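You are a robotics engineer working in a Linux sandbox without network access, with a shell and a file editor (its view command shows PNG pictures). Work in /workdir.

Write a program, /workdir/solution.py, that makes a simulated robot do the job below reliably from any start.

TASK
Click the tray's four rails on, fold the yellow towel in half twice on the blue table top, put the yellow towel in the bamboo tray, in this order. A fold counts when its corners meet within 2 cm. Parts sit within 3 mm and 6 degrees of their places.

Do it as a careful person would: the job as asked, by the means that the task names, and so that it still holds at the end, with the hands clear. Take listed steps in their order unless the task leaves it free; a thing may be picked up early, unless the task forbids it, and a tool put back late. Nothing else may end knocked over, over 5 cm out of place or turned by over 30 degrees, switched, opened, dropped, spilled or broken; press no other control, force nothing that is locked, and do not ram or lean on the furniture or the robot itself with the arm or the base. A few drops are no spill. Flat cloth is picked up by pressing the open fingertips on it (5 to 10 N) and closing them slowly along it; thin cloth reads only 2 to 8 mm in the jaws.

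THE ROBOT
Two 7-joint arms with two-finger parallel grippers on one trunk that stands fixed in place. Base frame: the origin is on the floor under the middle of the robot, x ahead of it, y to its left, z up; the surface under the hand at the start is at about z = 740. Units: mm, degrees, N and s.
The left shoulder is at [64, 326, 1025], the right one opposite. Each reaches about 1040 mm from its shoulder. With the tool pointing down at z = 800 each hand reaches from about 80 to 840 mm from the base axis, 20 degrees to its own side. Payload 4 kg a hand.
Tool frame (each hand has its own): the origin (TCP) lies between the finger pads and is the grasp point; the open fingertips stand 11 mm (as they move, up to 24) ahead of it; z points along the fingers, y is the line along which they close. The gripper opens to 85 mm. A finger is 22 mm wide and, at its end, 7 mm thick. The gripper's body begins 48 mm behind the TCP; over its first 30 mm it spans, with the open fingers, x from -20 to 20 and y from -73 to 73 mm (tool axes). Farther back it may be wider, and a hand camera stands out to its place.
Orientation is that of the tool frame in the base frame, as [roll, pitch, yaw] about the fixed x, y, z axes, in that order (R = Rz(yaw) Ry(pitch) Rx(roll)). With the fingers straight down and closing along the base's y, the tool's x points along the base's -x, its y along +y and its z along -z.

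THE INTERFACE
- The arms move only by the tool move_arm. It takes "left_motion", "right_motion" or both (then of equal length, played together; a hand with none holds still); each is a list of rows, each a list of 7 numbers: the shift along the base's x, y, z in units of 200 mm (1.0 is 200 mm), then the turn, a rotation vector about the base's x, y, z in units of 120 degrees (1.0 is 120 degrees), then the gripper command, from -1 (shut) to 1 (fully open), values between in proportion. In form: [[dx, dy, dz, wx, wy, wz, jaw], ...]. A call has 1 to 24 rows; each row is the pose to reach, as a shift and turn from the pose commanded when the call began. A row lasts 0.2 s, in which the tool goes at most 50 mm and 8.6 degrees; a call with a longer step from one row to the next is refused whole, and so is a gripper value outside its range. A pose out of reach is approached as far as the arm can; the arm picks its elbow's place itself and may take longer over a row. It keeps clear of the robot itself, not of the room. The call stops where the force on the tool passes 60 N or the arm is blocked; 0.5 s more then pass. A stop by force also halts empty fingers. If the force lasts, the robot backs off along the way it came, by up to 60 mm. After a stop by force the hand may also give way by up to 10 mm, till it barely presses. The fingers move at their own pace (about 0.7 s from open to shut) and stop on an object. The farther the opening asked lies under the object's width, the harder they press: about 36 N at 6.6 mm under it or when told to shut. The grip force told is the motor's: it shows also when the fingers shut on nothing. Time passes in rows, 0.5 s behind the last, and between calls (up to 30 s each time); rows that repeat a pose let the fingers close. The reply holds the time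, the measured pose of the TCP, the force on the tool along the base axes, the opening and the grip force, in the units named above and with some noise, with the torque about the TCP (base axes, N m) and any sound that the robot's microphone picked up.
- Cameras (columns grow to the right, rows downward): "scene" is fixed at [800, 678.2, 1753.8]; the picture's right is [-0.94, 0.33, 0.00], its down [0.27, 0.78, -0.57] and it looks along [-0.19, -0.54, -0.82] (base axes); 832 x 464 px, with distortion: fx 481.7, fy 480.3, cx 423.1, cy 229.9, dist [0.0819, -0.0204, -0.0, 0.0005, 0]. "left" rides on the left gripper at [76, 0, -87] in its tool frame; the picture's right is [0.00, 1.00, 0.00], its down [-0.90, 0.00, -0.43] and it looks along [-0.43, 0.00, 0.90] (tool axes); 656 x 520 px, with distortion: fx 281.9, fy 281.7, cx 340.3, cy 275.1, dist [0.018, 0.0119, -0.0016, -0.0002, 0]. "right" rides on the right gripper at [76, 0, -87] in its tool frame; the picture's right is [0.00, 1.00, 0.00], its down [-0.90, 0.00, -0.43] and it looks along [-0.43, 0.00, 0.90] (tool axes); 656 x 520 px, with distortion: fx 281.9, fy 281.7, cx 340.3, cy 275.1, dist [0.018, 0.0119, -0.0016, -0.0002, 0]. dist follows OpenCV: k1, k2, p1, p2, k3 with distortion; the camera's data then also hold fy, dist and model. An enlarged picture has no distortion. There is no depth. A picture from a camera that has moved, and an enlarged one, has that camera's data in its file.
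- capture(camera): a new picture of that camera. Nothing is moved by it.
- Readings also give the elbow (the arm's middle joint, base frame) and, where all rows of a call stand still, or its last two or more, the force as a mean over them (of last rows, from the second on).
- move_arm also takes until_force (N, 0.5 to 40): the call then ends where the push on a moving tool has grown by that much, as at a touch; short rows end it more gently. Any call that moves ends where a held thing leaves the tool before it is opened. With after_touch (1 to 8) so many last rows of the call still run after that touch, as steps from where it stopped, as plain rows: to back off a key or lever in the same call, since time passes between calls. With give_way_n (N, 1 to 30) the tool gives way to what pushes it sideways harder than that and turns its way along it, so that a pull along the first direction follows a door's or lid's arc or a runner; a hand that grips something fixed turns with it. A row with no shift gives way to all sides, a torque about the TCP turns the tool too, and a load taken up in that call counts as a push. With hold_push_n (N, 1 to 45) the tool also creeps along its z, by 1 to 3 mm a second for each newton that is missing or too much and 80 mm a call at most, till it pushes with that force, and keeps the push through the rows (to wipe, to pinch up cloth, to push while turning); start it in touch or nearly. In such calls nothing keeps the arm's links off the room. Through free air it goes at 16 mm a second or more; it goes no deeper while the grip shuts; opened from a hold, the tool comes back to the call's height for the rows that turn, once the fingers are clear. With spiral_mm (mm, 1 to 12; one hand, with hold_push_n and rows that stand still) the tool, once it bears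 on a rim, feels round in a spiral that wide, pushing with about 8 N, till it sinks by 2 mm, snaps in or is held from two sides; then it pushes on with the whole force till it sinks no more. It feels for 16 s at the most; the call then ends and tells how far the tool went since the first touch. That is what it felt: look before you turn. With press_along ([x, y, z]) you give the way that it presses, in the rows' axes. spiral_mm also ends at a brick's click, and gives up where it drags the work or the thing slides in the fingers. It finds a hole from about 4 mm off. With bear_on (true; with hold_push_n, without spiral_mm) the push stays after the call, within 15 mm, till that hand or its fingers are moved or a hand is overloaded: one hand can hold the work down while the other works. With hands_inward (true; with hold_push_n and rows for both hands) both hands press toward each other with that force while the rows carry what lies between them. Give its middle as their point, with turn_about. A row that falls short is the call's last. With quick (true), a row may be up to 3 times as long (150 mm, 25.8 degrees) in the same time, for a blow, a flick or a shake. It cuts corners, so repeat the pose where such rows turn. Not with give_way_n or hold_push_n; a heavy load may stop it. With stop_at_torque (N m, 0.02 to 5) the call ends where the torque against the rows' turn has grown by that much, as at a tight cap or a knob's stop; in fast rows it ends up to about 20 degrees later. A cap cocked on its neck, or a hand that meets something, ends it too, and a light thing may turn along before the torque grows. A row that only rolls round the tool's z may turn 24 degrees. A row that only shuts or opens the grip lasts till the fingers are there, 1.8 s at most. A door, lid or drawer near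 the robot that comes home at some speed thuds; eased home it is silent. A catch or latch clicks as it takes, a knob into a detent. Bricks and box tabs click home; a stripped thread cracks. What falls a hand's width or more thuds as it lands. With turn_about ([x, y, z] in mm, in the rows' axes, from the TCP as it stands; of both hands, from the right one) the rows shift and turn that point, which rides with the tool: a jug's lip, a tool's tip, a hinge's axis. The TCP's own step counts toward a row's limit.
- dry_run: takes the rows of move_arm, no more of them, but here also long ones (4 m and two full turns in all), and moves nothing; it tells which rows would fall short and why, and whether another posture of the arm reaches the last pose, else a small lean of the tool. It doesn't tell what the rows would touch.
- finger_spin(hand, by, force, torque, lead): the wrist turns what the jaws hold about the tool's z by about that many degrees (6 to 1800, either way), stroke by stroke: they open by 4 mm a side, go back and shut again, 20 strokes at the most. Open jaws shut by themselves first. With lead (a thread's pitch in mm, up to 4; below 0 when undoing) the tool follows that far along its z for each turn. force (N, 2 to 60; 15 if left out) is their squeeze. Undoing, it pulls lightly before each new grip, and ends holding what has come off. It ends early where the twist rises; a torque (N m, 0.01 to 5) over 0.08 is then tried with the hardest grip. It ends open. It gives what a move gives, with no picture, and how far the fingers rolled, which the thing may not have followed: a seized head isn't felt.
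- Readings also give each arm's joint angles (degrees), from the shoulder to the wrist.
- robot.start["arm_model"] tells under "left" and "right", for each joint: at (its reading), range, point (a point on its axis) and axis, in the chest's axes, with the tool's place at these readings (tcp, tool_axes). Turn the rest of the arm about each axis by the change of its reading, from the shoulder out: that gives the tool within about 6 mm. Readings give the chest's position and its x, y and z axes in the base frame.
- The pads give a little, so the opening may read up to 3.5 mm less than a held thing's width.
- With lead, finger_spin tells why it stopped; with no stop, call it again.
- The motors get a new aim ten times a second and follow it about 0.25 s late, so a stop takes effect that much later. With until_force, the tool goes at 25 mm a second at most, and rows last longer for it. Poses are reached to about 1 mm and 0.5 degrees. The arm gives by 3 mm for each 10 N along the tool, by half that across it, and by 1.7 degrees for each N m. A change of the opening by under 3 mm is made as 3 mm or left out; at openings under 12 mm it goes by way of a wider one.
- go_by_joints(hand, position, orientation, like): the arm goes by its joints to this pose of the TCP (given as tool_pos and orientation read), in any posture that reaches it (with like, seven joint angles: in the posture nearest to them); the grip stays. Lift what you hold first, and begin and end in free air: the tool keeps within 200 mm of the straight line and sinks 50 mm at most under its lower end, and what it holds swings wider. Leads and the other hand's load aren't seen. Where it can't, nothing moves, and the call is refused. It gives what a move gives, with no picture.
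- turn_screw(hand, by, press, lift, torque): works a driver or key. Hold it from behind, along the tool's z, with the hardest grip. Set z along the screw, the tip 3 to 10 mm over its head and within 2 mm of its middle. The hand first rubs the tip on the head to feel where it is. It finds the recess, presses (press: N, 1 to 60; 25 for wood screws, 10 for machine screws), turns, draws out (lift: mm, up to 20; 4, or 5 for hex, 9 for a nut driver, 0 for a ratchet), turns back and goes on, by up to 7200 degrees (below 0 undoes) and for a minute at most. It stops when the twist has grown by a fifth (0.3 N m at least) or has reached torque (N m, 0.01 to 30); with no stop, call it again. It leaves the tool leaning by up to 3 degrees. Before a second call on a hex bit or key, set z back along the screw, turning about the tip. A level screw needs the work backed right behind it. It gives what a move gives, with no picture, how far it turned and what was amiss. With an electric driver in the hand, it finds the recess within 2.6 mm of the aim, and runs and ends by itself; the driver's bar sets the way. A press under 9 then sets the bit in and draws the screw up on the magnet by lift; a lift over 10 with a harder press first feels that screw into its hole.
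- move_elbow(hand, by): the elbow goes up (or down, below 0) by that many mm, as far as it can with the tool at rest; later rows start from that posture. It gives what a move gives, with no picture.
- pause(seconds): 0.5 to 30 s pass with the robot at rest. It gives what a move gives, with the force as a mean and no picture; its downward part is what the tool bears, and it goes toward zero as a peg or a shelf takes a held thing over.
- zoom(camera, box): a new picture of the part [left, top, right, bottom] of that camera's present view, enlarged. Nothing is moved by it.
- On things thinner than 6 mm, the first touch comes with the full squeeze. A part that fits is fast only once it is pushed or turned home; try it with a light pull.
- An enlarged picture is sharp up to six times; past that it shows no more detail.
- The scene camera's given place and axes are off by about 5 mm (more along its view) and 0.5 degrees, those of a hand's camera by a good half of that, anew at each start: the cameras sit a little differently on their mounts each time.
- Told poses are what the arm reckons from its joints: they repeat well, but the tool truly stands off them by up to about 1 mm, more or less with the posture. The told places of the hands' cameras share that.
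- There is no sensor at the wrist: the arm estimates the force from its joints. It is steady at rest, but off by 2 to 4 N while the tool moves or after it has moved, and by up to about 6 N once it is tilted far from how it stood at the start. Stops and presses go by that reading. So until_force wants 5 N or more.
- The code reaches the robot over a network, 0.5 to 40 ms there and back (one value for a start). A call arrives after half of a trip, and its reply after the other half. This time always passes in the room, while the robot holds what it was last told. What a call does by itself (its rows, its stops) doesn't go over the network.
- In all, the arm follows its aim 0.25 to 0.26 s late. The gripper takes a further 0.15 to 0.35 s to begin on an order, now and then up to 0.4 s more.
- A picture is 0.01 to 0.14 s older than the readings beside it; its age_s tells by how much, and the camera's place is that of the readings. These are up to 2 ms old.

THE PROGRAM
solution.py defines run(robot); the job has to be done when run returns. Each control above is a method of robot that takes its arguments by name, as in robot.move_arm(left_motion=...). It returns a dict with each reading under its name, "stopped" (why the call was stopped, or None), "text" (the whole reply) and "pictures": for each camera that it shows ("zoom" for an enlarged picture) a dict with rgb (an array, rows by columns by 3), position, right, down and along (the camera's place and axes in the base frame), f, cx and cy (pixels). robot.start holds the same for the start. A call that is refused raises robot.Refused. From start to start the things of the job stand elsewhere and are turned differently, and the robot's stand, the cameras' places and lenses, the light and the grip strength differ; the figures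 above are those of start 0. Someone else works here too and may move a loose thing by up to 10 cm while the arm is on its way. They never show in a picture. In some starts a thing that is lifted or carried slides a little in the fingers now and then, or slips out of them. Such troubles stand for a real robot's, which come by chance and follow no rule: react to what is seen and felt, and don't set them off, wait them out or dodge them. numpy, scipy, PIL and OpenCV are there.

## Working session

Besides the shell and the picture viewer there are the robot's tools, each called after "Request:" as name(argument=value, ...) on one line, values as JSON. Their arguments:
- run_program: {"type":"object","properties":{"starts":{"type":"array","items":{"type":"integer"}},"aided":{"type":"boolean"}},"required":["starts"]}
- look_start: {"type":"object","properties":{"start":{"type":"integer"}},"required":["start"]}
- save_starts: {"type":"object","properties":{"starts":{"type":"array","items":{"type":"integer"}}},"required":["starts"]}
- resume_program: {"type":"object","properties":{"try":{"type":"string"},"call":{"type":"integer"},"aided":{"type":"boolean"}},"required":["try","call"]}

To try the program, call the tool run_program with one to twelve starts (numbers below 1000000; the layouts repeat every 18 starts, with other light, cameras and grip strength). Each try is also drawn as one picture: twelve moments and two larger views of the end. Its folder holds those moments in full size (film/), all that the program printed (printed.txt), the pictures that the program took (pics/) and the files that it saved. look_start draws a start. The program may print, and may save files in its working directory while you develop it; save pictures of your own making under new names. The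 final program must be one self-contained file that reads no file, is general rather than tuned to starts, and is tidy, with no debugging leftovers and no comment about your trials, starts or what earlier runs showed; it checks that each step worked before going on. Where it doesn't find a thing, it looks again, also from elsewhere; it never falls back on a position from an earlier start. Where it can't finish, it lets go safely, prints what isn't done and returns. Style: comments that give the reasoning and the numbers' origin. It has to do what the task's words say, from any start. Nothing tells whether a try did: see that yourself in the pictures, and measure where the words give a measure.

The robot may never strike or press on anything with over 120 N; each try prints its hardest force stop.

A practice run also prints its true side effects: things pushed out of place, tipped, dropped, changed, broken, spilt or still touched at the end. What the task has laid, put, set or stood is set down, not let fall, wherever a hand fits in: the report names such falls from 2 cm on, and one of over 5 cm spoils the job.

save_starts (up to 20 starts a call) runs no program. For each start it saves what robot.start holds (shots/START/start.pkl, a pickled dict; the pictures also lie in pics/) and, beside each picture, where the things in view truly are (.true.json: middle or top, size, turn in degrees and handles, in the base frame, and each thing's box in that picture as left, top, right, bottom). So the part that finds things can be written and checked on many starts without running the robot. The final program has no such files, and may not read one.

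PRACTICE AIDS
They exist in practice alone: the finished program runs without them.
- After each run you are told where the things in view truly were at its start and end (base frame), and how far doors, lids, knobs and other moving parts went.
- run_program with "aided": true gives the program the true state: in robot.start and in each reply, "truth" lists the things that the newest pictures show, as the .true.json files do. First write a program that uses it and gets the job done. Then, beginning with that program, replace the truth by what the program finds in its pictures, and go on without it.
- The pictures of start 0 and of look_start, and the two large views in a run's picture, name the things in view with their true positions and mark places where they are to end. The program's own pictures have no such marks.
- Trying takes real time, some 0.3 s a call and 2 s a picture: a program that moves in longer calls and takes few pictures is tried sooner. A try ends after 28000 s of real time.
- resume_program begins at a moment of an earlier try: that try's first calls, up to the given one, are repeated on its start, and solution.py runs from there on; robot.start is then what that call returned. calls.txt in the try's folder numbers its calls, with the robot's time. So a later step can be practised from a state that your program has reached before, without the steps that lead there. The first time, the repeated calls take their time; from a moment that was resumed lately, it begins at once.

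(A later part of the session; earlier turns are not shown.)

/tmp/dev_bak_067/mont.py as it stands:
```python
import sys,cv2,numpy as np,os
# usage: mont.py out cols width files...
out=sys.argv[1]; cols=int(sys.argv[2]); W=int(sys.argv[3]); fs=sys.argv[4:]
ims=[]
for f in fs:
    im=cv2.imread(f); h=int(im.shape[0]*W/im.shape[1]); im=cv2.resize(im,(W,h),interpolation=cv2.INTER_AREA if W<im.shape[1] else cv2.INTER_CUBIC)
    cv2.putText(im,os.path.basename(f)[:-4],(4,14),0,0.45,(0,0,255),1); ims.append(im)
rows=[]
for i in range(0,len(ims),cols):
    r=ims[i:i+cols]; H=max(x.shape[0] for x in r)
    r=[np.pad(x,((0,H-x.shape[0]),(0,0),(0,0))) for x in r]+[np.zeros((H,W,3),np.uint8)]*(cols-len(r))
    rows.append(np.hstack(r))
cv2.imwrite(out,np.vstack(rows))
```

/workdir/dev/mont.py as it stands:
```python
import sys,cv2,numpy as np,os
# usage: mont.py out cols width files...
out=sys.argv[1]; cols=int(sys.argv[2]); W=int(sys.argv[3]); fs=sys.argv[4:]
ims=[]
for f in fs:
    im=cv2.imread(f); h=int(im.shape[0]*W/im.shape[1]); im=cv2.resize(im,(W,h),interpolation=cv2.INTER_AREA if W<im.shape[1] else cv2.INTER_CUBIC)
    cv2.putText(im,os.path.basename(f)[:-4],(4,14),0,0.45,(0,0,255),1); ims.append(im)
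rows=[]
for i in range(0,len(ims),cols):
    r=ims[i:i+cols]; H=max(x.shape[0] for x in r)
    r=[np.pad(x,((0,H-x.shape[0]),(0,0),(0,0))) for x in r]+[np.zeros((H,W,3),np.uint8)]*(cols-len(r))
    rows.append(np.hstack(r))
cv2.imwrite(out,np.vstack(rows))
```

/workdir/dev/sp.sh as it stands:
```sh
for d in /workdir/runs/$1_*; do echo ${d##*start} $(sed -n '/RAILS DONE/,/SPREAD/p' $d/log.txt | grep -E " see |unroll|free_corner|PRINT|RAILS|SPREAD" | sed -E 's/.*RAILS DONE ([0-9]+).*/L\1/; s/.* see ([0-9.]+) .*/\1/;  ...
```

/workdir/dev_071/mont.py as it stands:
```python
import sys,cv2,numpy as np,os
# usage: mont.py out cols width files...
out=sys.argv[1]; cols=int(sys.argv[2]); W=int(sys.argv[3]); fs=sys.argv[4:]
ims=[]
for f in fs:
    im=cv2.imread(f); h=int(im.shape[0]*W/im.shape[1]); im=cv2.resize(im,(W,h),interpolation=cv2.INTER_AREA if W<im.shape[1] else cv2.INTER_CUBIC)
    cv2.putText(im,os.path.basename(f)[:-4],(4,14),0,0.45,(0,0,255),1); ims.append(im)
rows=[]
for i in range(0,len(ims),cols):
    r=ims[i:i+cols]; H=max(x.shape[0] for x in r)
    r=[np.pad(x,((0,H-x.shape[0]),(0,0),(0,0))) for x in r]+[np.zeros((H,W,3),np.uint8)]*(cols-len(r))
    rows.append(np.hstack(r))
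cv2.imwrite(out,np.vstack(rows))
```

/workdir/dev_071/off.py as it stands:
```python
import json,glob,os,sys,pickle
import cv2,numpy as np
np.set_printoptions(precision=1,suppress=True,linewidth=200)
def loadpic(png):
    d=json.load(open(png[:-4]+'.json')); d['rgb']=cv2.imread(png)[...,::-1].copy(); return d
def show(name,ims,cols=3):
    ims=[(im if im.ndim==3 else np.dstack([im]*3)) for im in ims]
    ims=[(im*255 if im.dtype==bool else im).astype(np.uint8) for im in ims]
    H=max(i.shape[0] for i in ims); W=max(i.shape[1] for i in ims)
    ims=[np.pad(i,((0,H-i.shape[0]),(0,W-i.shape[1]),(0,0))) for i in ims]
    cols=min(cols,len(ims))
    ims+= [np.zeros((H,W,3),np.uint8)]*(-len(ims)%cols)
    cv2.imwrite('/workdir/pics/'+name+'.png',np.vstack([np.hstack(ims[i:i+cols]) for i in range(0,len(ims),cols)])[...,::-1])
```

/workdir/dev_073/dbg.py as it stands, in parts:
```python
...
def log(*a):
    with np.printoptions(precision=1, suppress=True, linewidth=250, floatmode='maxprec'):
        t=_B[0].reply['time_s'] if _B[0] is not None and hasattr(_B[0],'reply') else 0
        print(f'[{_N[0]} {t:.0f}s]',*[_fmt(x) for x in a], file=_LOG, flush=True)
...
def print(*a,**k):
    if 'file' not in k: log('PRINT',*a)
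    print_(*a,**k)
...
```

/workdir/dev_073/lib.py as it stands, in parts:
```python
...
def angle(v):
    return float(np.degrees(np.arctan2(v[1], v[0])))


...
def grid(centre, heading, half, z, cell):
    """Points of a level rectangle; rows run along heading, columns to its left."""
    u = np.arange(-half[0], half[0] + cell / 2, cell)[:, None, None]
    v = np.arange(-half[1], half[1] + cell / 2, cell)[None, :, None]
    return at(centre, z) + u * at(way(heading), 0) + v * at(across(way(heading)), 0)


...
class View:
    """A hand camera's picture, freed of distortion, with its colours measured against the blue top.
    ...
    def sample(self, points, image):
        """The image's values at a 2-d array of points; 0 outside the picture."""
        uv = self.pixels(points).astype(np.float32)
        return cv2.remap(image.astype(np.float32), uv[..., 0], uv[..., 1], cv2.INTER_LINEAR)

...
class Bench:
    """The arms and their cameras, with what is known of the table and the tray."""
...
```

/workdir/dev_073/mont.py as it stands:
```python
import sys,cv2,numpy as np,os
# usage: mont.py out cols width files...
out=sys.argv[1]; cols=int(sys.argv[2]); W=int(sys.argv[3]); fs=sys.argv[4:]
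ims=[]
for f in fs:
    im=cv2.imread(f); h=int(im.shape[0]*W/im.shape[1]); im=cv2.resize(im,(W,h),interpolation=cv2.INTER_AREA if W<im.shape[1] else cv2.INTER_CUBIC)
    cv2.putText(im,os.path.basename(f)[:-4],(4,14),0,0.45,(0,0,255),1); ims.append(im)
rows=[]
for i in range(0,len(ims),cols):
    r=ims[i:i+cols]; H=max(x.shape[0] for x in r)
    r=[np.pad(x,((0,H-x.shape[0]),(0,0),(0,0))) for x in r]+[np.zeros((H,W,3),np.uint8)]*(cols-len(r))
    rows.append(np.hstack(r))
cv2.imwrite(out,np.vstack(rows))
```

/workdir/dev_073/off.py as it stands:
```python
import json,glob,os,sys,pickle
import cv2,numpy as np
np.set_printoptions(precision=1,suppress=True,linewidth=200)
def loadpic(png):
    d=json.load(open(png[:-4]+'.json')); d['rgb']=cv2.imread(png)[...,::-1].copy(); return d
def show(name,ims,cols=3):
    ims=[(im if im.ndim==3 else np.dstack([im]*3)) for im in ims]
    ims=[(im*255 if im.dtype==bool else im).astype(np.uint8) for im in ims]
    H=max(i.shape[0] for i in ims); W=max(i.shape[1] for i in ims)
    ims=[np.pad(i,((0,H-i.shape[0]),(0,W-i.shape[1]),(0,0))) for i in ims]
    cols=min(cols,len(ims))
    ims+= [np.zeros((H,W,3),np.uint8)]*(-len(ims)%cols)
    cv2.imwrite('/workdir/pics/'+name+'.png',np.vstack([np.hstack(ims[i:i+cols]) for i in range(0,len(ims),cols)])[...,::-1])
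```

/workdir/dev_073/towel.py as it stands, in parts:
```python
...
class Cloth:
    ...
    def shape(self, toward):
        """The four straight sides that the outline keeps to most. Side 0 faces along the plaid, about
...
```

```bash
cd /workdir; for s in 146 151 157 144 155 160 159 145; do echo == $s; grep -A9 IRON1 runs/074_start$s/log.txt | cut -c1-250 | head -9; done
```

```text
== 146
[414 530s] IRON1 [317.3 225.  328.5 225.4] [2.3 7.6 7.6 4.4] 4.47
[421 540s]   pinched [[461,-65,4],[454,-53,1],[434,265,1],[429,251,1]] (14 319 15 318 331 305) w 4.50 84.8 tips [[645,2,2],[399,-400,257]] top 25
[421 540s]    corners ([671.7 -33.3])
[425 549s] MISHAP    File "solution.py", line 1431, in take_side     held = scoop(bench, "right", corner, angle(along), inward, holds["right"].depth)   File "solution.py", line 1414, in scoop     seen = find_corner(bench, bench.look(hand), corner, -a
[425 549s] FAILED ond_fold
    corners = take_side(bench, corner, crease, inward, holds)
  File "solution.py", line 1431, in take_side
    held = scoop(bench, "right", corner, angle(along), inward, holds["right"].depth)
  File "solution.py", line 1414, in scoop
== 151
[479 610s] IRON1 [318.1 224.3 321.  224.6] [2.4 2.8 5.  4.7] 8.14
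[486 621s]   pinched [[435,-49,2],[431,-46,1],[423,271,1],[427,269,3]] (5 317 5 318 320 315) w 7.80 85.1 tips [[620,3,2],[400,-399,255]] top 25
[486 621s]    corners ([645.4 -34.4])
[490 631s]    guess [420.  -43.5] seen [450.8 -55.6]
[491 631s]   under [[455,-57,2],[451,-54,1],[434,261,1],[438,259,3]] (5 315 5 316 319 313) w 3.70 69.9 tips [[609,7,72],[520,-28,32]] top 97
[495 637s]   scooped [[442,-21,10],[438,-21,1],[434,261,1],[438,259,3]] (10 282 5 280 282 280) w 3.70 1.90 tips [[609,7,72],[468,-15,7]] top 96
[498 643s]   carried [[637,-93,312],[703,-6,140],[645,23,1],[654,-44,14]] (204 153 69 302 332 140) w 3.70 1.50 tips [[714,73,307],[648,-68,317]] top 332
[505 654s]    corners ([645.6 184.9] [556.4   1.3])
[509 658s] TRIAL 0.90 crease (152.5 181.5)
== 157
[385 483s] IRON1 [319.  226.9 321.3 226.5] [2.9 4.3 5.5 5.5] 4.15
[392 494s]   pinched [[440,-37,2],[435,-36,1],[424,281,2],[427,279,4]] (5 317 4 316 318 315) w 6.80 85.2 tips [[621,15,2],[400,-399,256]] top 21
[392 494s]    corners ([646.3 -22. ])
[396 504s]    guess [420.4 -31.2] seen [447.8 -44.3]
[397 504s]   under [[453,-46,2],[448,-44,1],[434,271,2],[437,270,4]] (5 315 4 316 318 314) w 3.20 70.4 tips [[610,19,73],[521,-17,32]] top 93
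[401 510s]   scooped [[440,-42,28],[434,-9,8],[435,270,2],[438,269,4]] (39 279 4 312 313 278) w 3.20 2.40 tips [[610,19,73],[465,-3,8]] top 93
[404 515s]   carried [[641,-103,354],[641,-103,314],[671,-65,10],[635,-97,50]] (40 308 63 304 347 264) w 3.20 2.40 tips [[715,71,307],[647,-74,317]] top 358
[411 526s]    corners ([626.6 149.3] [562.5 -33.3])
[415 530s] TRIAL 0.90 crease (169.5 197.5)
== 144
[419 547s] IRON1 [320.3 226.3 320.1 226.5] [2.5 3.6 4.4 4.4] 3.18
[426 558s]   pinched [[445,-36,3],[439,-38,1],[425,281,1],[428,280,3]] (7 319 4 316 318 318) w 5.90 85.2 tips [[627,18,1],[400,-400,257]] top 27
[426 558s]    corners ([651.8 -19.8])
[430 568s]    guess [426.9 -32.1] seen [452.1 -46.8]
[431 568s]   under [[458,-45,4],[452,-47,2],[434,271,1],[438,270,3]] (7 319 5 316 317 317) w 3.70 70.4 tips [[616,21,72],[526,-18,33]] top 95
[435 574s]   scooped [[447,-37,29],[440,-38,24],[435,271,1],[439,270,3]] (9 310 5 308 310 309) w 3.70 2.50 tips [[615,21,71],[469,-3,8]] top 95
[438 580s]   carried [[637,-86,347],[637,-89,348],[665,-86,44],[649,-78,46]] (3 305 18 301 304 302) w 3.70 2.50 tips [[715,90,308],[647,-55,317]] top 357
[445 590s]    corners ([609.1 174.8] [516.7 -25.8])
[449 593s] TRIAL 0.90 crease (162.5 167.5)
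== 155
[276 410s] IRON1 [316.3 224.3 320.  227. ] [2.6 4.9 3.6 3.1] 2.14
[283 420s]   pinched [[461,-58,6],[453,-53,3],[434,262,1],[426,255,2]] (10 316 11 315 321 309) w 8.80 85.0 tips [[644,2,2],[399,-400,256]] top 24
[283 420s]    corners ([671.7 -34.1])
[287 429s]    guess [446.1 -58. ] seen [466.9 -63.3]
[288 429s]   under [[477,-67,8],[467,-61,3],[446,250,1],[438,244,2]] (13 312 10 313 319 306) w 5.60 72.1 tips [[633,5,71],[546,-38,33]] top 87
[292 436s]   scooped [[473,-63,30],[458,-53,20],[447,250,1],[439,243,2]] (21 304 11 309 315 297) w 5.60 2.40 tips [[633,5,71],[481,-27,8]] top 87
[295 441s]   carried [[642,-105,355],[638,-113,338],[650,-123,44],[637,-134,54]] (19 294 20 302 312 285) w 5.60 2.40 tips [[716,67,306],[646,-84,318]] top 358
[302 454s]    corners ([619.1 114.6] [520.  -72.4])
[306 457s] TRIAL 0.90 crease (165.5 162.5)
== 160
[390 510s] IRON1 [316.4 225.4 317.7 225.7] [2.9 5.1 5.  4.6] 1.85
[391 510s]   reset right
[398 524s]   pinched [[477,-31,3],[479,-33,3],[470,284,1],[482,284,2]] (3 317 12 315 315 317) w 7.90 85.1 tips [[664,12,2],[400,-400,256]] top 29
[398 524s]    corners ([689.6 -26.6])
[402 533s]    guess [466.8 -30.4] seen [487.2 -42. ]
[403 533s]   under [[490,-37,3],[489,-39,1],[472,277,1],[484,277,2]] (3 316 12 314 315 316) w 6.40 70.4 tips [[653,16,73],[563,-18,32]] top 92
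[407 540s]   scooped [[480,-32,27],[477,-31,21],[475,274,1],[487,275,2]] (7 306 12 308 307 307) w 4.40 2.40 tips [[653,16,72],[505,-4,7]] top 92
[410 546s]   carried [[674,-103,345],[674,-105,343],[725,-120,44],[686,-91,41]] (3 304 49 304 306 303) w 4.40 2.40 tips [[757,71,309],[687,-74,317]] top 353
[417 556s]    corners ([653.2 154.1] [564.  -49.8])
== 159
[435 595s] IRON1 [321.1 227.  323.5 225.3] [2.8 7.  7.  2.8] 2.07
[442 606s]   pinched [[443,-33,3],[441,-36,1],[437,282,1],[444,286,2]] (4 318 8 319 315 322) w 6.70 85.1 tips [[632,11,2],[400,-399,256]] top 21
[442 606s]    corners ([655.8 -28. ])
[446 616s]    guess [430.  -29.2] seen [450.7 -44.6]
[447 616s]   under [[454,-40,3],[451,-43,1],[442,275,1],[449,278,2]] (5 318 8 318 315 321) w 4.40 70.3 tips [[620,14,71],[530,-18,32]] top 89
[451 623s]   scooped [[446,-36,29],[439,-35,25],[442,272,1],[449,275,2]] (8 308 8 312 309 311) w 4.40 2.20 tips [[620,14,71],[469,-4,7]] top 89
[454 628s]   carried [[638,-104,349],[642,-110,345],[619,-98,42],[616,-80,41]] (8 304 18 310 308 307) w 4.10 2.20 tips [[716,76,308],[647,-73,317]] top 355
[461 639s]    corners ([612.4 134.5] [510.6 -60.2])
[465 643s] TRIAL 0.90 crease (163.5 161.5)
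== 145
[538 664s] IRON1 [320.  224.4 322.6 226.3] [3.2 2.7 6.4 6.4] 8.07
[545 674s]   pinched [[452,-43,2],[443,-39,1],[430,279,1],[432,274,3]] (10 318 6 318 323 313) w 2.80 85.2 tips [[629,15,2],[400,-400,256]] top 20
[545 674s]    corners ([654.9 -22.5])
[549 683s]    guess [428.6 -36.5] seen [454.1 -45.7]
[550 683s]   under [[465,-50,2],[454,-47,1],[438,271,1],[439,266,3]] (11 318 5 317 322 313) w 2.80 70.4 tips [[618,19,73],[530,-21,33]] top 91
[554 689s]   scooped [[455,-45,31],[442,-38,24],[438,270,1],[440,265,3]] (16 309 6 312 317 304) w 2.80 2.40 tips [[618,19,72],[470,-8,8]] top 90
[557 695s]   carried [[642,-105,355],[637,-115,343],[642,-110,39],[632,-105,47]] (16 304 14 308 316 296) w 2.40 2.40 tips [[716,65,307],[647,-82,317]] top 356
[564 706s]    corners ([617.2 137. ] [524.1 -58.4])
[568 709s] TRIAL 0.90 crease (166.5 188.5)
```

```bash
cd /workdir; grep -A22 SPREAD runs/074_start153/log.txt | cut -c1-250; ls runs/074_start153/pics | tail -40 | tr '\n' ' '; ls runs/074_start153
```

```text
[347 468s] SPREAD [453.3 309.8 450.2 312.7] [5.  4.  5.3 5. ] 4.23
[355 479s]   pinched [[402,214,17],[394,-190,1],[707,-191,1],[703,215,3]] (404 313 406 301 507 509) w 3.20 2.80 tips [[688,214,1],[411,214,1]] top 17
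[355 479s]    corners ([704.  255.1] [390.3 252.9])
[358 487s]   carried [[385,-21,458],[422,-39,43],[354,260,27],[385,277,445]] (417 307 419 298 515 513) w 2.80 2.40 tips [[385,263,443],[385,-13,442]] top 459
[365 498s]    corners ([430.7 255.4] [473.6 -46.6])
[369 503s] TRIAL (0.88 0.00) crease (10.5 -63.5)
[370 503s]   at C [[562,-41,71],[477,-50,2],[435,258,13],[518,257,57]] (110 311 94 302 330 315) w 2.80 2.40 tips [[518,244,55],[561,-33,54]] top 71
[375 508s]    corners ([451.5 256.4] [471.9 -47. ])
[379 514s] TRIAL (0.75 -30.0) crease (15.5 -28.5)
[380 514s]   at C [[560,-71,72],[474,-51,2],[457,259,12],[539,227,56]] (113 311 98 299 351 291) w 2.80 2.40 tips [[539,213,54],[559,-64,56]] top 72
[385 519s]    corners ([451.2 256.1] [470.7 -47.4])
[389 525s] TRIAL (0.75 -30.0) crease (16.5 -25.5)
[390 525s]   at C [[560,-71,72],[473,-51,2],[457,259,12],[538,226,56]] (113 311 98 298 351 290) w 2.80 2.40 tips [[538,213,55],[559,-64,55]] top 72
[393 528s]   open [[490,-54,13],[473,-52,2],[444,261,11],[467,249,3]] (20 314 27 304 318 301) w 44.4 43.5 tips [[484,243,32],[508,-34,30]] top 33
[397 530s]   off [[491,-54,14],[473,-52,2],[444,261,11],[467,249,3]] (22 314 27 304 319 301) w 44.4 43.5 tips [[483,244,111],[508,-33,113]] top 33
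[402 534s] see 0.50 [[491,-54,754],[473,-52,742],[444,261,751],[467,249,743]] (22 314 27 304 319 301) 0.49 773
[402 534s] FOLD1 [286.  237.4 326.  242.7] [26.1  3.1 26.2 26.2] 31.5
[411 544s]   slid [[490,-55,13],[473,-52,2],[441,262,6],[464,251,3]] (20 316 26 307 321 303) w 0.00 0.00 tips [[654,248,2],[458,240,4]] top 33
[424 556s]   slid [[492,-59,5],[452,-55,1],[442,260,9],[469,251,3]] (40 315 29 311 323 306) w 0.00 0.00 tips [[665,0,2],[463,-39,1]] top 29
[436 569s]   slid [[489,-58,5],[453,-57,2],[439,262,2],[467,259,2]] (36 319 28 318 324 316) w 0.00 0.00 tips [[461,247,2],[470,-39,1]] top 30
[441 575s] see 0.51 [[487,-57,745],[450,-55,742],[440,263,747],[468,259,743]] (37 318 29 317 323 315) 0.50 770
[441 575s] IRON1 [275.2 239.6 337.5 248.3] [14.2  3.7 19.4 19.4] 48.4
[448 585s]   pinched [[500,-58,3],[460,-57,2],[445,258,7],[472,255,3]] (40 315 27 314 321 312) w 6.90 85.3 tips [[645,39,1],[399,-400,256]] top 30
432_left.json 432_left.png 433_right.json 433_right.png 435_scene.json 435_scene.png 436_left.json 436_left.png 437_right.json 437_right.png 440_right.json 440_right.png 444_right.json 444_right.png 449_scene.json 449_scene.png 457_right.json 457_right.png 462_scene.json 462_scene.png 470_right.json 470_right.png 474_scene.json 474_scene.png 479_right.json 479_right.png 482_left.json 482_left.png 486_scene.json 486_scene.png 490_right.json 490_right.png 491_scene.json 491_scene.png 495_scene.json 495_scene.png 498_scene.json 498_scene.png 504_left.json 504_left.png c195.png
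c208.png
c221.png
c235.png
c254.png
c269.png
c289.png
c304.png
c318.png
c334.png
c347.png
c402.png
c441.png
calls.txt
film
film.png
joints.txt
log.txt
pics
printed.txt
solution.py
state.pkl
state181.pkl
state195.pkl
state208.pkl
state221.pkl
state235.pkl
state254.pkl
state269.pkl
state289.pkl
state304.pkl
state318.pkl
state334.pkl
state347.pkl
state402.pkl
state441.pkl
```

```bash
cd /workdir; ls runs/074_start153/pics/*.png | sed 's/.*\///' | tail -62 | tr '\n' ' '; sed -n 355,402p runs/074_start153/calls.txt | cut -c1-100 | grep -n capture | head -40
```

```text
286_right.png 289_right.png 293_right.png 298_scene.png 305_right.png 309_right.png 314_scene.png 323_right.png 326_right.png 330_right.png 335_scene.png 342_right.png 346_right.png 351_scene.png 356_right.png 360_right.png 364_scene.png 369_right.png 372_right.png 376_right.png 380_scene.png 385_right.png 388_left.png 389_right.png 393_scene.png 396_scene.png 402_left.png 403_right.png 406_left.png 407_right.png 408_scene.png 412_left.png 413_right.png 416_left.png 417_right.png 418_scene.png 422_left.png 423_right.png 426_left.png 427_right.png 428_scene.png 431_scene.png 432_left.png 433_right.png 435_scene.png 436_left.png 437_right.png 440_right.png 444_right.png 449_scene.png 457_right.png 462_scene.png 470_right.png 474_scene.png 479_right.png 482_left.png 486_scene.png 490_right.png 491_scene.png 495_scene.png 498_scene.png 504_left.png 1:355 478.9 s capture
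4:358 486.8 s capture
10:364 498.0 s capture
11:365 498.1 s capture
14:368 502.6 s capture
15:369 502.7 s capture
16:370 502.8 s capture
20:374 508.4 s capture
21:375 508.5 s capture
24:378 513.6 s capture
25:379 513.6 s capture
26:380 513.7 s capture
30:384 519.4 s capture
31:385 519.5 s capture
34:388 524.8 s capture
35:389 524.9 s capture
36:390 524.9 s capture
39:393 527.9 s capture
40:394 527.9 s capture
41:395 528.0 s capture
43:397 530.4 s capture
44:398 530.4 s capture
45:399 530.5 s capture
48:402 533.7 s capture
```

```bash
cd /workdir; p=runs/074_start153/pics; python3 dev/mont.py pics/m.png 3 560 $p/388_left.png $p/389_right.png $p/396_scene.png $p/402_left.png $p/403_right.png $p/407_right.png runs/074_start153/c347.png runs/074_start153/c402.png runs/074_start153/c441.png
```

```text
(no output)
```

View /workdir/pics/m.png

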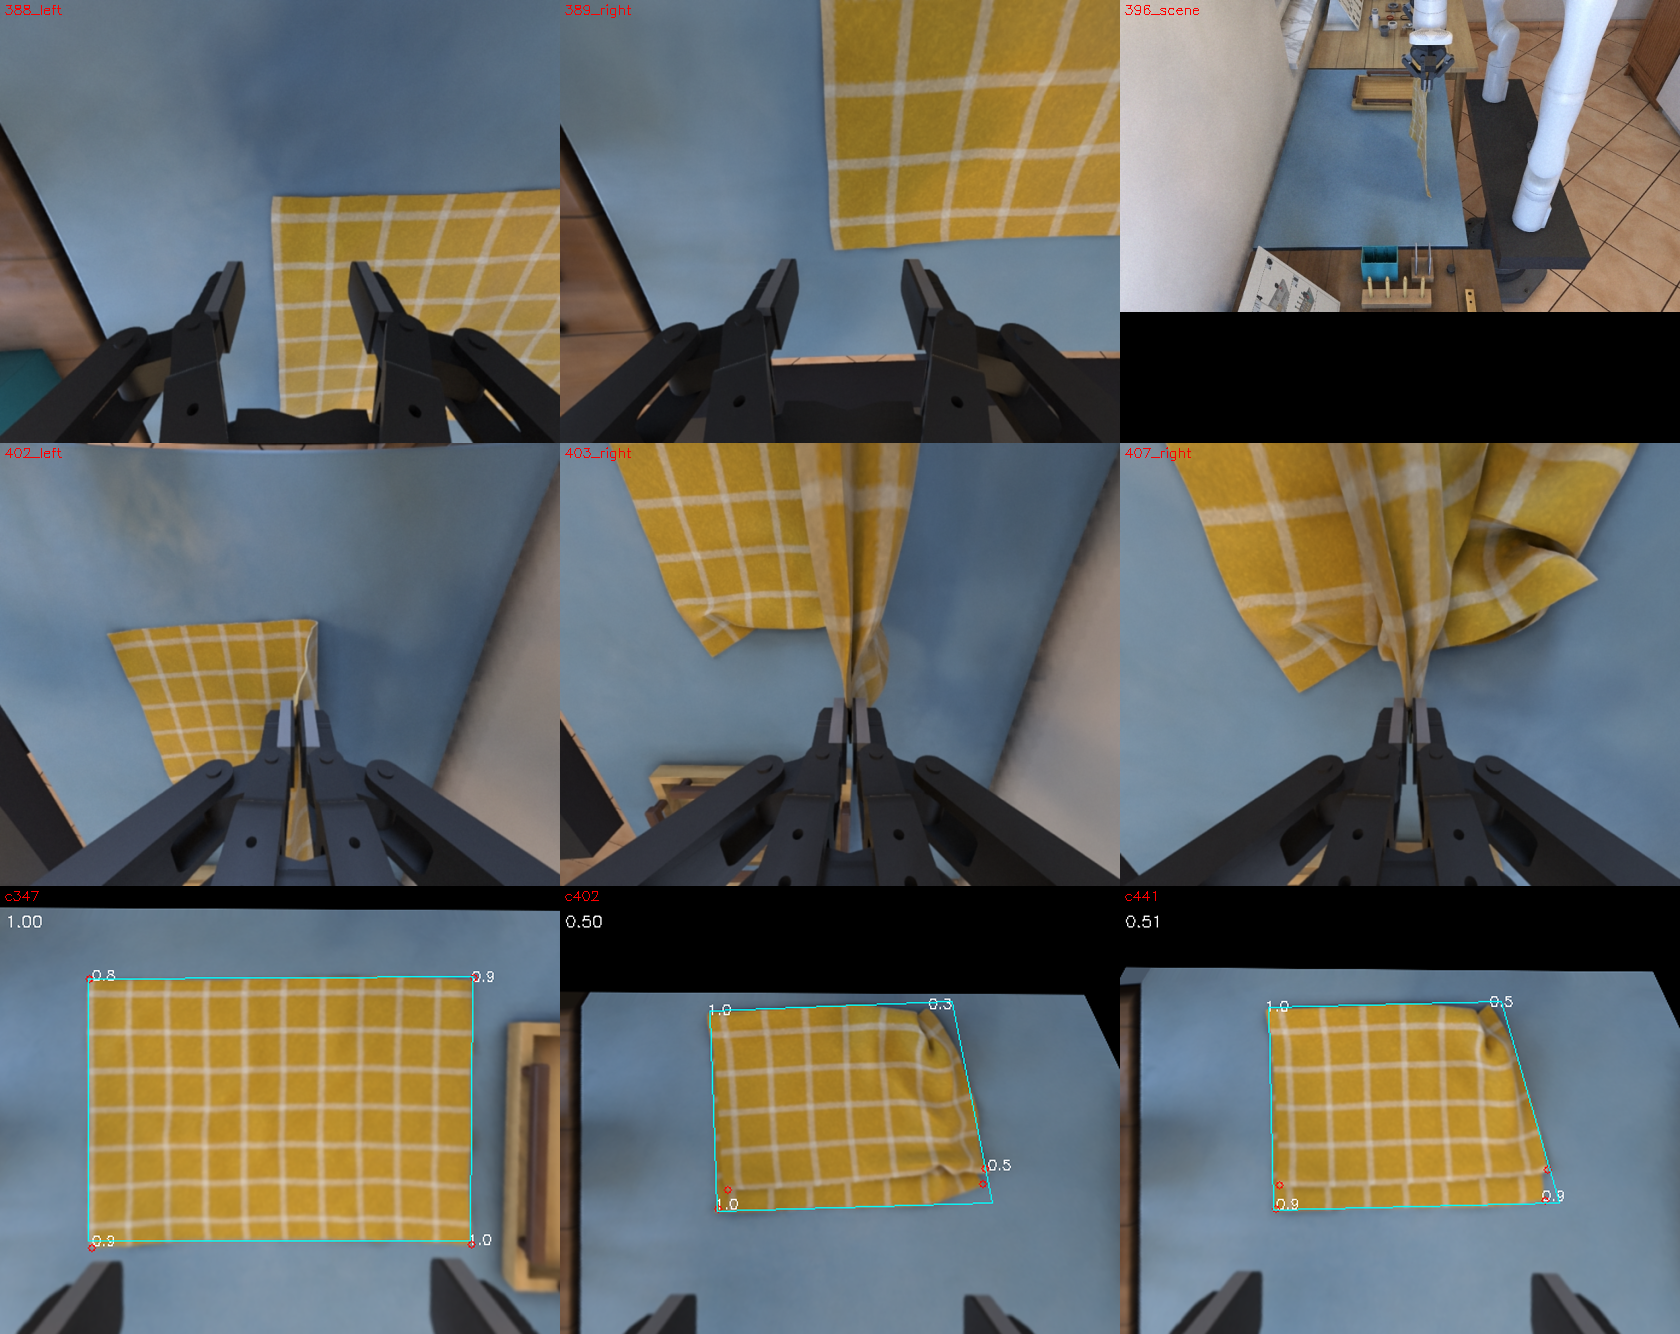

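```bash
cd /workdir; for s in 151 157 144 146; do echo $s; grep -n "capture" runs/074_start$s/calls.txt | cut -d: -f1 > /tmp/caps; ls runs/074_start$s/pics/*.png | sed 's/.*\///' > /tmp/pp; wc -l /tmp/caps /tmp/pp | head -2; done; cat > dev/pic.py <<'E'
import sys,glob,re
# python3 dev/pic.py RUN_startN call... -> picture files of these calls
d='/workdir/runs/'+sys.argv[1]
caps=[int(l.split()[0]) for l in open(d+'/calls.txt') if re.search(r'capture|zoom',l) and l.split()[0].isdigit()]
pp=sorted([p for p in glob.glob(d+'/pics/*.png') if not p.split('/')[-1].startswith('000')],key=lambda p:int(p.split('/')[-1].split('_')[0]))
print(*[pp[caps.index(int(c))] for c in sys.argv[2:]])
E
python3 dev/pic.py 074_start151 490 491 495; python3 dev/pic.py 074_start157 396 397 401; python3 dev/pic.py 074_start144 430 431 435;python3 dev/pic.py 074_start146 425
```

```text
151
 149 /tmp/caps
 152 /tmp/pp
157
 114 /tmp/caps
 117 /tmp/pp
144
 133 /tmp/caps
 136 /tmp/pp
146
  99 /tmp/caps
 102 /tmp/pp
/workdir/runs/074_start151/pics/526_right.png /workdir/runs/074_start151/pics/527_scene.png /workdir/runs/074_start151/pics/531_scene.png
/workdir/runs/074_start157/pics/434_right.png /workdir/runs/074_start157/pics/435_scene.png /workdir/runs/074_start157/pics/439_scene.png
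/workdir/runs/074_start144/pics/466_right.png /workdir/runs/074_start144/pics/467_scene.png /workdir/runs/074_start144/pics/471_scene.png
/workdir/runs/074_start146/pics/462_right.png
```

```bash
cd /workdir; python3 dev/mont.py pics/m.png 3 600 $(python3 dev/pic.py 074_start151 490) $(python3 dev/pic.py 074_start157 396) $(python3 dev/pic.py 074_start146 425) $(python3 dev/pic.py 074_start144 430) $(python3 dev/pic.py 074_start160 402) $(python3 dev/pic.py 074_start155 287)
```

```text
(no output)
```

View /workdir/pics/m.png

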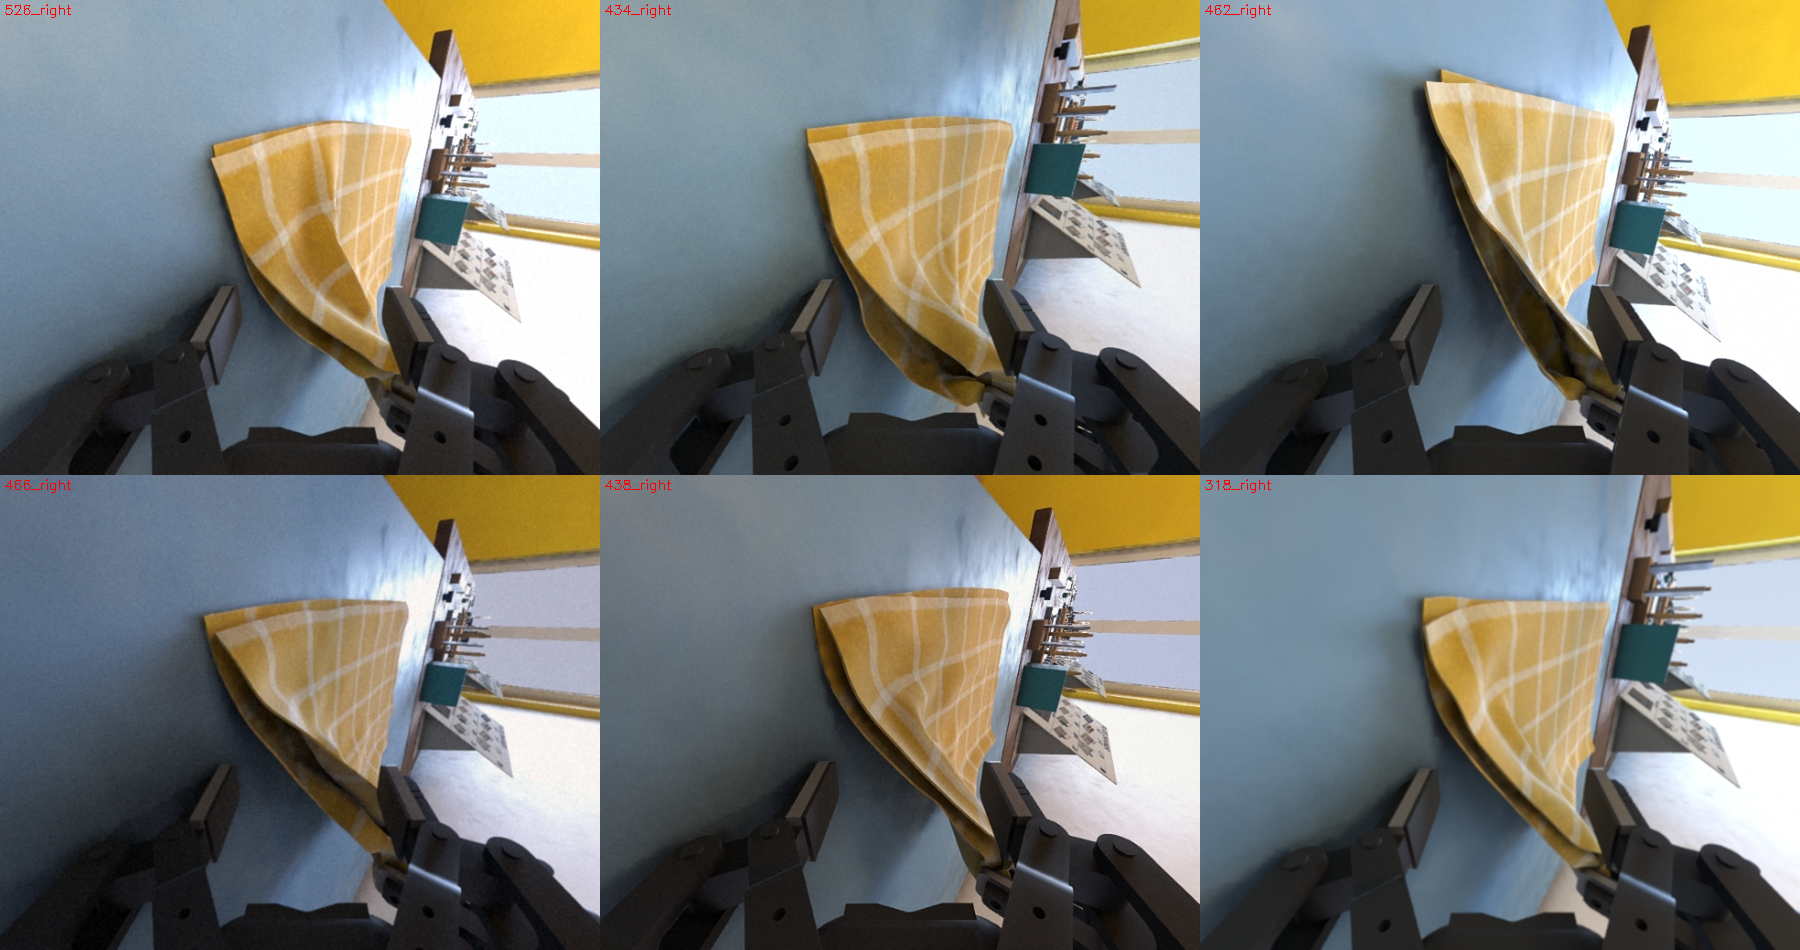

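```bash
cd /workdir; cat dev/offl.py; sed -n 412,426p runs/074_start146/calls.txt | cut -c1-150; tail -5 runs/074_start146/joints.txt; grep -B3 -A3 IRON1 runs/074_start146/log.txt | cut -c1-200
```

```text
# offline walk through the fold routines with a fake robot: reach and wrist roll
import re,sys
src=''.join(open(f'/workdir/dev/{f}.py').read() for f in 'lib tray rails railwork towel towelwork foldwork'.split()); exec(src)
def arm(hand,q):
    z=axes(q)[:,2]; w=q[:3]-WRIST*z; line=w-SHOULDER[hand]; span=np.linalg.norm(line); line/=span
    a=np.arccos(np.clip((span**2+FOREARM**2-UPPER_ARM**2)/(2*span*FOREARM),-1,1)); f=line*np.cos(a)-unit(UP-line[2]*line)*np.sin(a)
    x0=unit(f-(f@z)*z); x=axes(q)[:,0]
    return w,w-FOREARM*f,span,np.degrees(np.arccos(f@z)),np.degrees(np.arctan2(np.cross(x,x0)@z,x@x0))
class Fake(Bench):
    def __init__(s,table,tray): s.table=np.array(table,float); s.tray=np.array(tray,float); s.q={h:aside(h) for h in HANDS}
    def width(s,h): return max(4.5,s.q[h][6])
    def look(s,h): return None
    def go_empty(s,drift=0,**g): s.move(**g)
    def move(s,step=0,rest=0,**g):
        P_={h:np.atleast_2d(g[h]) for h in HANDS if h in g}; n=len(next(iter(P_.values())))
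        for i in (range(n) if n<4 or len(P_)==2 and P_['left'][0][6]==0 else [n-1]):
            for h in P_: s.q[h]=P_[h][i]
            A={h:arm(h,s.q[h]) for h in HANDS}
            pts={h:np.vstack([np.linspace(A[h][1],A[h][0],12),np.linspace(A[h][0],s.q[h][:3]-100*axes(s.q[h])[:,2],12)]) for h in HANDS}
            if 'hold_push_n' not in g: print('|'.join('%4d %4d %3d h%4d l%3d %3d sp%3d b%3d r%4d'%(*(tip_of(s.q[h])-[0,0,740]),s.q[h][3],*s.q[h][4:6],*A[h][2:]) if h in P_ else ' '*43 for h in HANDS),'gap %d'%np.linalg.norm(pts['left'][:,None]-pts['right'],axis=2).min())
def find_corner(b,v,g,o): return g
def dbg_corners(*a): pass
def find_crease(*a): return 6
dbg_trial=dbg_mark=dbg_seen=dbg_corners
R=lambda x0,x1,y0,y1:Shape(np.array([[x1,y0],[x1,y1],[x0,y1],[x0,y0]],float),np.zeros(4))
if __name__=='__main__':
    B=Fake((721,-65),(537,-330,90)); print('F1'); first_fold(B,R(432,745,-165,285)); m=B.towel
    print('F2'); second_fold(B,R(m[0]-112,m[0]+112,m[1]-156,m[1]+156)); m=B.towel
    print('ST'); S=R(-112,112,-78,78); S=Shape(m+S.corners@np.array([way(P['H']),way(P['H']+90)]),S.faults); print(S.corners); B.tray[1]=-290; stow(B,S)
412 528.2 s dry_run
413 530.4 s move_arm
414 530.4 s capture
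415 530.7 s dry_run
416 534.3 s move_arm
417 534.3 s capture
418 535.2 s move_arm
419 537.2 s move_arm
420 540.3 s move_arm
421 540.3 s capture
422 542.2 s move_arm
423 545.9 s move_arm
424 549.2 s move_arm
425 549.2 s capture
419 move_arm 537 [646, -23, 761] [35, 69, 12, 40, -10, 72, -34] [384, 106, 1172] [399, -400, 1021] [14, 7, 29, 104, -4, 69, 16] [115, -322, 1442]
420 move_arm 540 [644, 2, 766] [34, 66, 12, 47, -10, 68, -32] [382, 118, 1194] [399, -400, 1021] [14, 7, 29, 104, -4, 69, 16] [115, -322, 1442]
422 move_arm 542 [634, 5, 835] [35, 60, 12, 46, -9, 76, -32] [365, 127, 1231] [399, -400, 1021] [14, 7, 29, 104, -4, 69, 16] [115, -322, 1442]
423 move_arm 546 [634, 5, 835] [34, 60, 12, 46, -9, 76, -32] [365, 127, 1231] [491, -204, 968] [19, 30, 37, 98, -50, 80, -68] [265, -267, 1387]
424 move_arm 549 [634, 5, 835] [34, 60, 12, 46, -9, 76, -32] [365, 127, 1231] [550, -57, 785] [18, 64, 28, 92, -86, 84, -116] [424, -219, 1205]
[397 510s]   slid [[443,-52,1],[440,-42,0],[431,270,1],[426,256,1]] (10 312 15 308 322 298) w 0.00 0.00 tips [[644,-21,2],[456,-31,2]] top 14
[409 525s]   slid [[447,-59,4],[443,-47,0],[431,274,1],[425,260,3]] (13 321 15 320 333 308) w 0.00 0.00 tips [[450,248,2],[463,-32,2]] top 14
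[414 530s] see 0.52 [[448,-58,743],[443,-46,742],[430,272,741],[425,258,741]] (13 318 15 317 330 305) 0.51 754
[414 530s] IRON1 [317.3 225.  328.5 225.4] [2.3 7.6 7.6 4.4] 4.47
[421 540s]   pinched [[461,-65,4],[454,-53,1],[434,265,1],[429,251,1]] (14 319 15 318 331 305) w 4.50 84.8 tips [[645,2,2],[399,-400,257]] top 25
[421 540s]    corners ([671.7 -33.3])
[425 549s] MISHAP    File "solution.py", line 1431, in take_side     held = scoop(bench, "right", corner, angle(along), inward, holds["right"].depth)   File "solution.py", line 1414, in scoop     seen
```

```bash
cd /workdir; cat dev/ld.py; cat > /tmp/t.py <<'E'
import pickle,json
from PIL import Image
src=''.join(open(f'/workdir/dev/{f}.py').read() for f in 'lib tray rails railwork towel towelwork foldwork'.split()); exec(src)
def view(d,st,pic,opening):
    S=pickle.load(open(f'/workdir/runs/{d}/state{st}.pkl','rb'))
    J=json.load(open(f'/workdir/runs/{d}/pics/{pic}.json')); J['rgb']=np.array(Image.open(f'/workdir/runs/{d}/pics/{pic}.png').convert('RGB'))
    h=pic.split('_')[1]; B=Bench.__new__(Bench); vars(B).update(S)
    return B,View(J,S['mount'][h],opening,S['tint'][h])
if __name__=='__main__':
  B,v=view('074_start146',414,'462_right',70)
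  guess=np.array([441,-52.]); out=np.array([-1.,-1.05])
  level=grid(guess,angle(out),(70,50),742,1.)
  im=np.clip(v.sample(level,np.exp(v.log)-12),0,255).astype(np.uint8)
  r=v.sample(level,v.red); 
  o=np.hstack([im,np.dstack([np.clip(r*400,0,255)]*3).astype(np.uint8),np.dstack([(r>.22)*255]*3).astype(np.uint8),np.dstack([v.sample(level,v.dyed)*255]*3).astype(np.uint8)])
  Image.fromarray(o).resize((o.shape[1]*3,o.shape[0]*3)).save('/workdir/pics/m.png'); print(v.tint,B.tint)
E
python3 /tmp/t.py
```

```text
import sys; sys.path.insert(0,'/workdir/dev')
from off import *
for _f in ('lib','tray','rails','towel'):
    if os.path.exists(f'/workdir/dev/{_f}.py'): exec(compile(open(f'/workdir/dev/{_f}.py').read(),_f,'exec'))
def truths(s):
    T={}
    for c in ('scene','left','right'):
        for t in json.load(open(f'/workdir/shots/{s}/pics/000_{c}.true.json'))['things']:
            T[(t['name'],tuple(t.get('centre',t.get('top'))))]=t
    return list(T.values())
[-0.16847539 -0.11494684] {'left': array([-0.17688847, -0.12625217], dtype=float32), 'right': array([-0.20336485, -0.15831184], dtype=float32)}
```

View /workdir/pics/m.png

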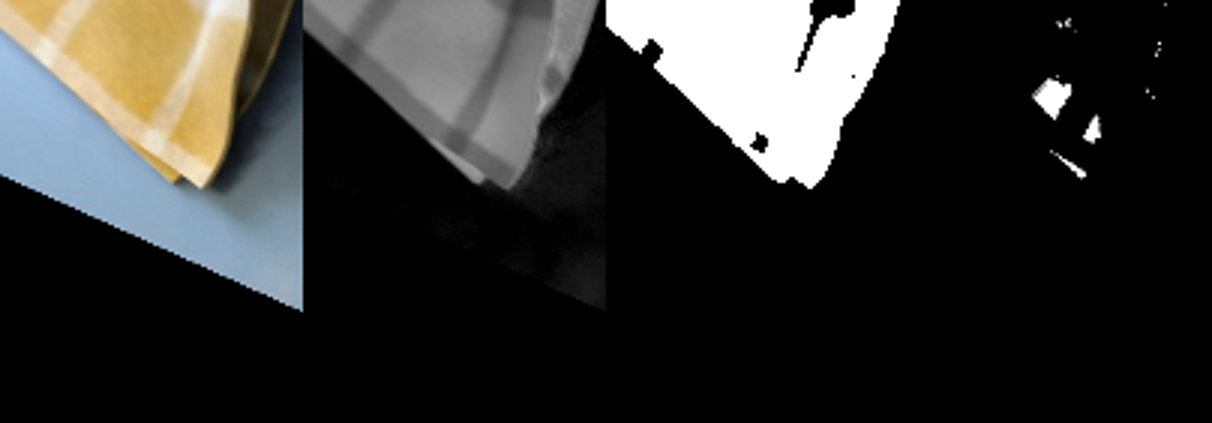

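```bash
cd /workdir; cat > /tmp/a.py <<'E'
import re,glob,json,numpy as np
C=lambda l:np.array(json.loads(re.search(r'\[\[.*?\]\]',l).group(0)),float)
for d in sorted(glob.glob('/workdir/runs/07[0-4]_*')):
    L=open(d+'/log.txt').read().split('\n'); out=d[-12:]
    for i,l in enumerate(L):
        if 'carried' in l and i+2<len(L) and 'corners' in L[i+1] and 'TRIAL' in L[i+2]:
            c=C(l); t=C(l.split('tips')[1]); lo=c[np.argsort(c[:,2])[:2]]; lo=lo[np.argsort(-lo[:,1])]
            s=np.array([float(x) for x in re.findall(r'-?\d+\.?\d*',L[i+1].split('corners')[1])]).reshape(2,2)
            a=(t[0]-t[1])[:2]; a/=np.linalg.norm(a); n=np.array([a[1],-a[0]])
            out+=' | hang %4d %4d z %2d %2d laid skew %4d w %d %s'%(*((lo[:,:2]-t[0,:2])@n),*lo[:,2],(s[0]-s[1])@n,np.linalg.norm(s[0]-s[1]),L[i+2].split('crease')[1])
    if '|' in out: print(out)
E
python3 /tmp/a.py
```

```text
/070_start71 | hang   -8   20 z 21 21 laid skew    1 w 305  (6.00 -3.00)
071_start100 | hang   -5   11 z 18 21 laid skew    1 w 308  (-3.00 -6.00) | hang  -16    9 z 34 42 laid skew   12 w 223  (165.5 173.5)
071_start101 | hang   24  -15 z 20 20 laid skew    1 w 303  (-4.00 0.00) | hang  -27   23 z 35 43 laid skew    5 w 219  (158.5 97.5)
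071_start104 | hang  -14   17 z 20 19 laid skew   -6 w 304  (3.00 -10.0) | hang   16   41 z 37 38 laid skew   13 w 222  (170.5 213.5)
071_start106 | hang  -12   -9 z 21 17 laid skew    1 w 309  (-6.00 1.00) | hang  -15  -23 z 38 45 laid skew   36 w 209  (170.5 103.5)
071_start107 | hang   -5    9 z 20 26 laid skew   -9 w 307  (2.00 2.00) | hang   18   43 z 29 38 laid skew    6 w 224  (167.5 112.5)
071_start108 | hang  -16   39 z 24 32 laid skew   -8 w 307  (6.00 0.00) | hang  -11    1 z 34 36 laid skew   14 w 222  (172.5 107.5)
071_start110 | hang  -20   -2 z 35 17 laid skew   18 w 311  (-6.00 -11.0) | hang  -12  -10 z 38 37 laid skew    6 w 218  (163.5 165.5)
/071_start96 | hang  -11   19 z 23 17 laid skew   -3 w 306  (4.00 -6.00) | hang  -13  -13 z 31 37 laid skew    7 w 223  (166.5 100.5)
/071_start97 | hang  -20    6 z 20 17 laid skew    0 w 309  (1.00 1.00) | hang  -29  -17 z 41 42 laid skew    2 w 215  (160.5 213.5)
/071_start98 | hang  -13   10 z 20 14 laid skew    2 w 306  (2.00 -6.00) | hang   23   52 z 30 41 laid skew    9 w 219  (167.5 106.5)
/071_start99 | hang  -29   20 z 25 17 laid skew   -2 w 304  (4.00 -1.00) | hang   39   43 z 38 41 laid skew    4 w 218  (158.5 115.5)
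072_start112 | hang  -23   15 z 38 17 laid skew   21 w 315  (-1.50 -12.5) | hang  -10    4 z 53 37 laid skew   13 w 216  (160.5 179.5)
072_start116 | hang  -16   22 z 23 16 laid skew   -1 w 307  (2.50 -2.50) | hang   -5  -13 z 33 35 laid skew    4 w 217  (160.5 101.5)
072_start119 | hang  -14   18 z 29 31 laid skew   -1 w 305  (-3.50 -4.50)
072_start120 | hang    7   11 z 28 19 laid skew    8 w 307  (3.50 -11.5) | hang  -14   -6 z 51 42 laid skew    3 w 222  (171.5 106.5)
072_start124 | hang   -1   30 z 21 19 laid skew   -2 w 309  (2.50 -17.5) | hang    3   -8 z 37 40 laid skew   14 w 222  (167.5 157.5)
073_start131 | hang    2    8 z 18 15 laid skew    0 w 291  (1.50 -2.50) | hang  -22    2 z 40 43 laid skew   10 w 220  (127.5 176.5)
073_start136 | hang   -7    5 z 19 16 laid skew    6 w 314  (-1.50 -11.5) | hang   -2   16 z 38 42 laid skew    7 w 222  (162.5 103.5)
073_start137 | hang    3    6 z 31 25 laid skew   10 w 304  (-9.50 -9.50) | hang  -18   -9 z 32 45 laid skew   22 w 221  (154.5 103.5)
073_start138 | hang  -17   25 z 36 20 laid skew   18 w 310  (1.50 -13.5) | hang    5   40 z 42 41 laid skew    6 w 218  (155.5 171.5)
074_start144 | hang  -25   14 z 21 17 laid skew   -6 w 313  (5.50 -3.50) | hang   11   29 z 46 44 laid skew   -1 w 220  (162.5 167.5)
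074_start145 | hang  -20   13 z 25 18 laid skew   -7 w 312  (3.50 -4.50) | hang   -3    7 z 47 39 laid skew    1 w 216  (166.5 188.5)
074_start146 | hang   -9   -4 z 25 32 laid skew   -6 w 308  (-1.50 1.50)
074_start151 | hang  -18   14 z 19 18 laid skew   -9 w 288  (7.50 5.50) | hang  -41   -4 z  1 14 laid skew    2 w 204  (152.5 181.5)
074_start153 | hang  -31   37 z 27 43 laid skew  -42 w 305  (10.5 -63.5)
074_start155 | hang   -2    4 z 22 34 laid skew   -4 w 308  (-2.50 -1.50) | hang   20   12 z 44 54 laid skew   11 w 211  (165.5 162.5)
074_start157 | hang   -6   21 z 22 18 laid skew   -1 w 310  (6.50 -3.50) | hang   17   -1 z 10 50 laid skew  -19 w 193  (169.5 197.5)
074_start159 | hang  -18   20 z 20 19 laid skew   -1 w 310  (6.50 -1.50) | hang  -25  -14 z 41 42 laid skew   10 w 219  (163.5 161.5)
074_start160 | hang  -15   13 z 20 17 laid skew   -2 w 310  (1.50 -0.50) | hang    6   54 z 41 44 laid skew   -8 w 222  (156.5 99.5)
```

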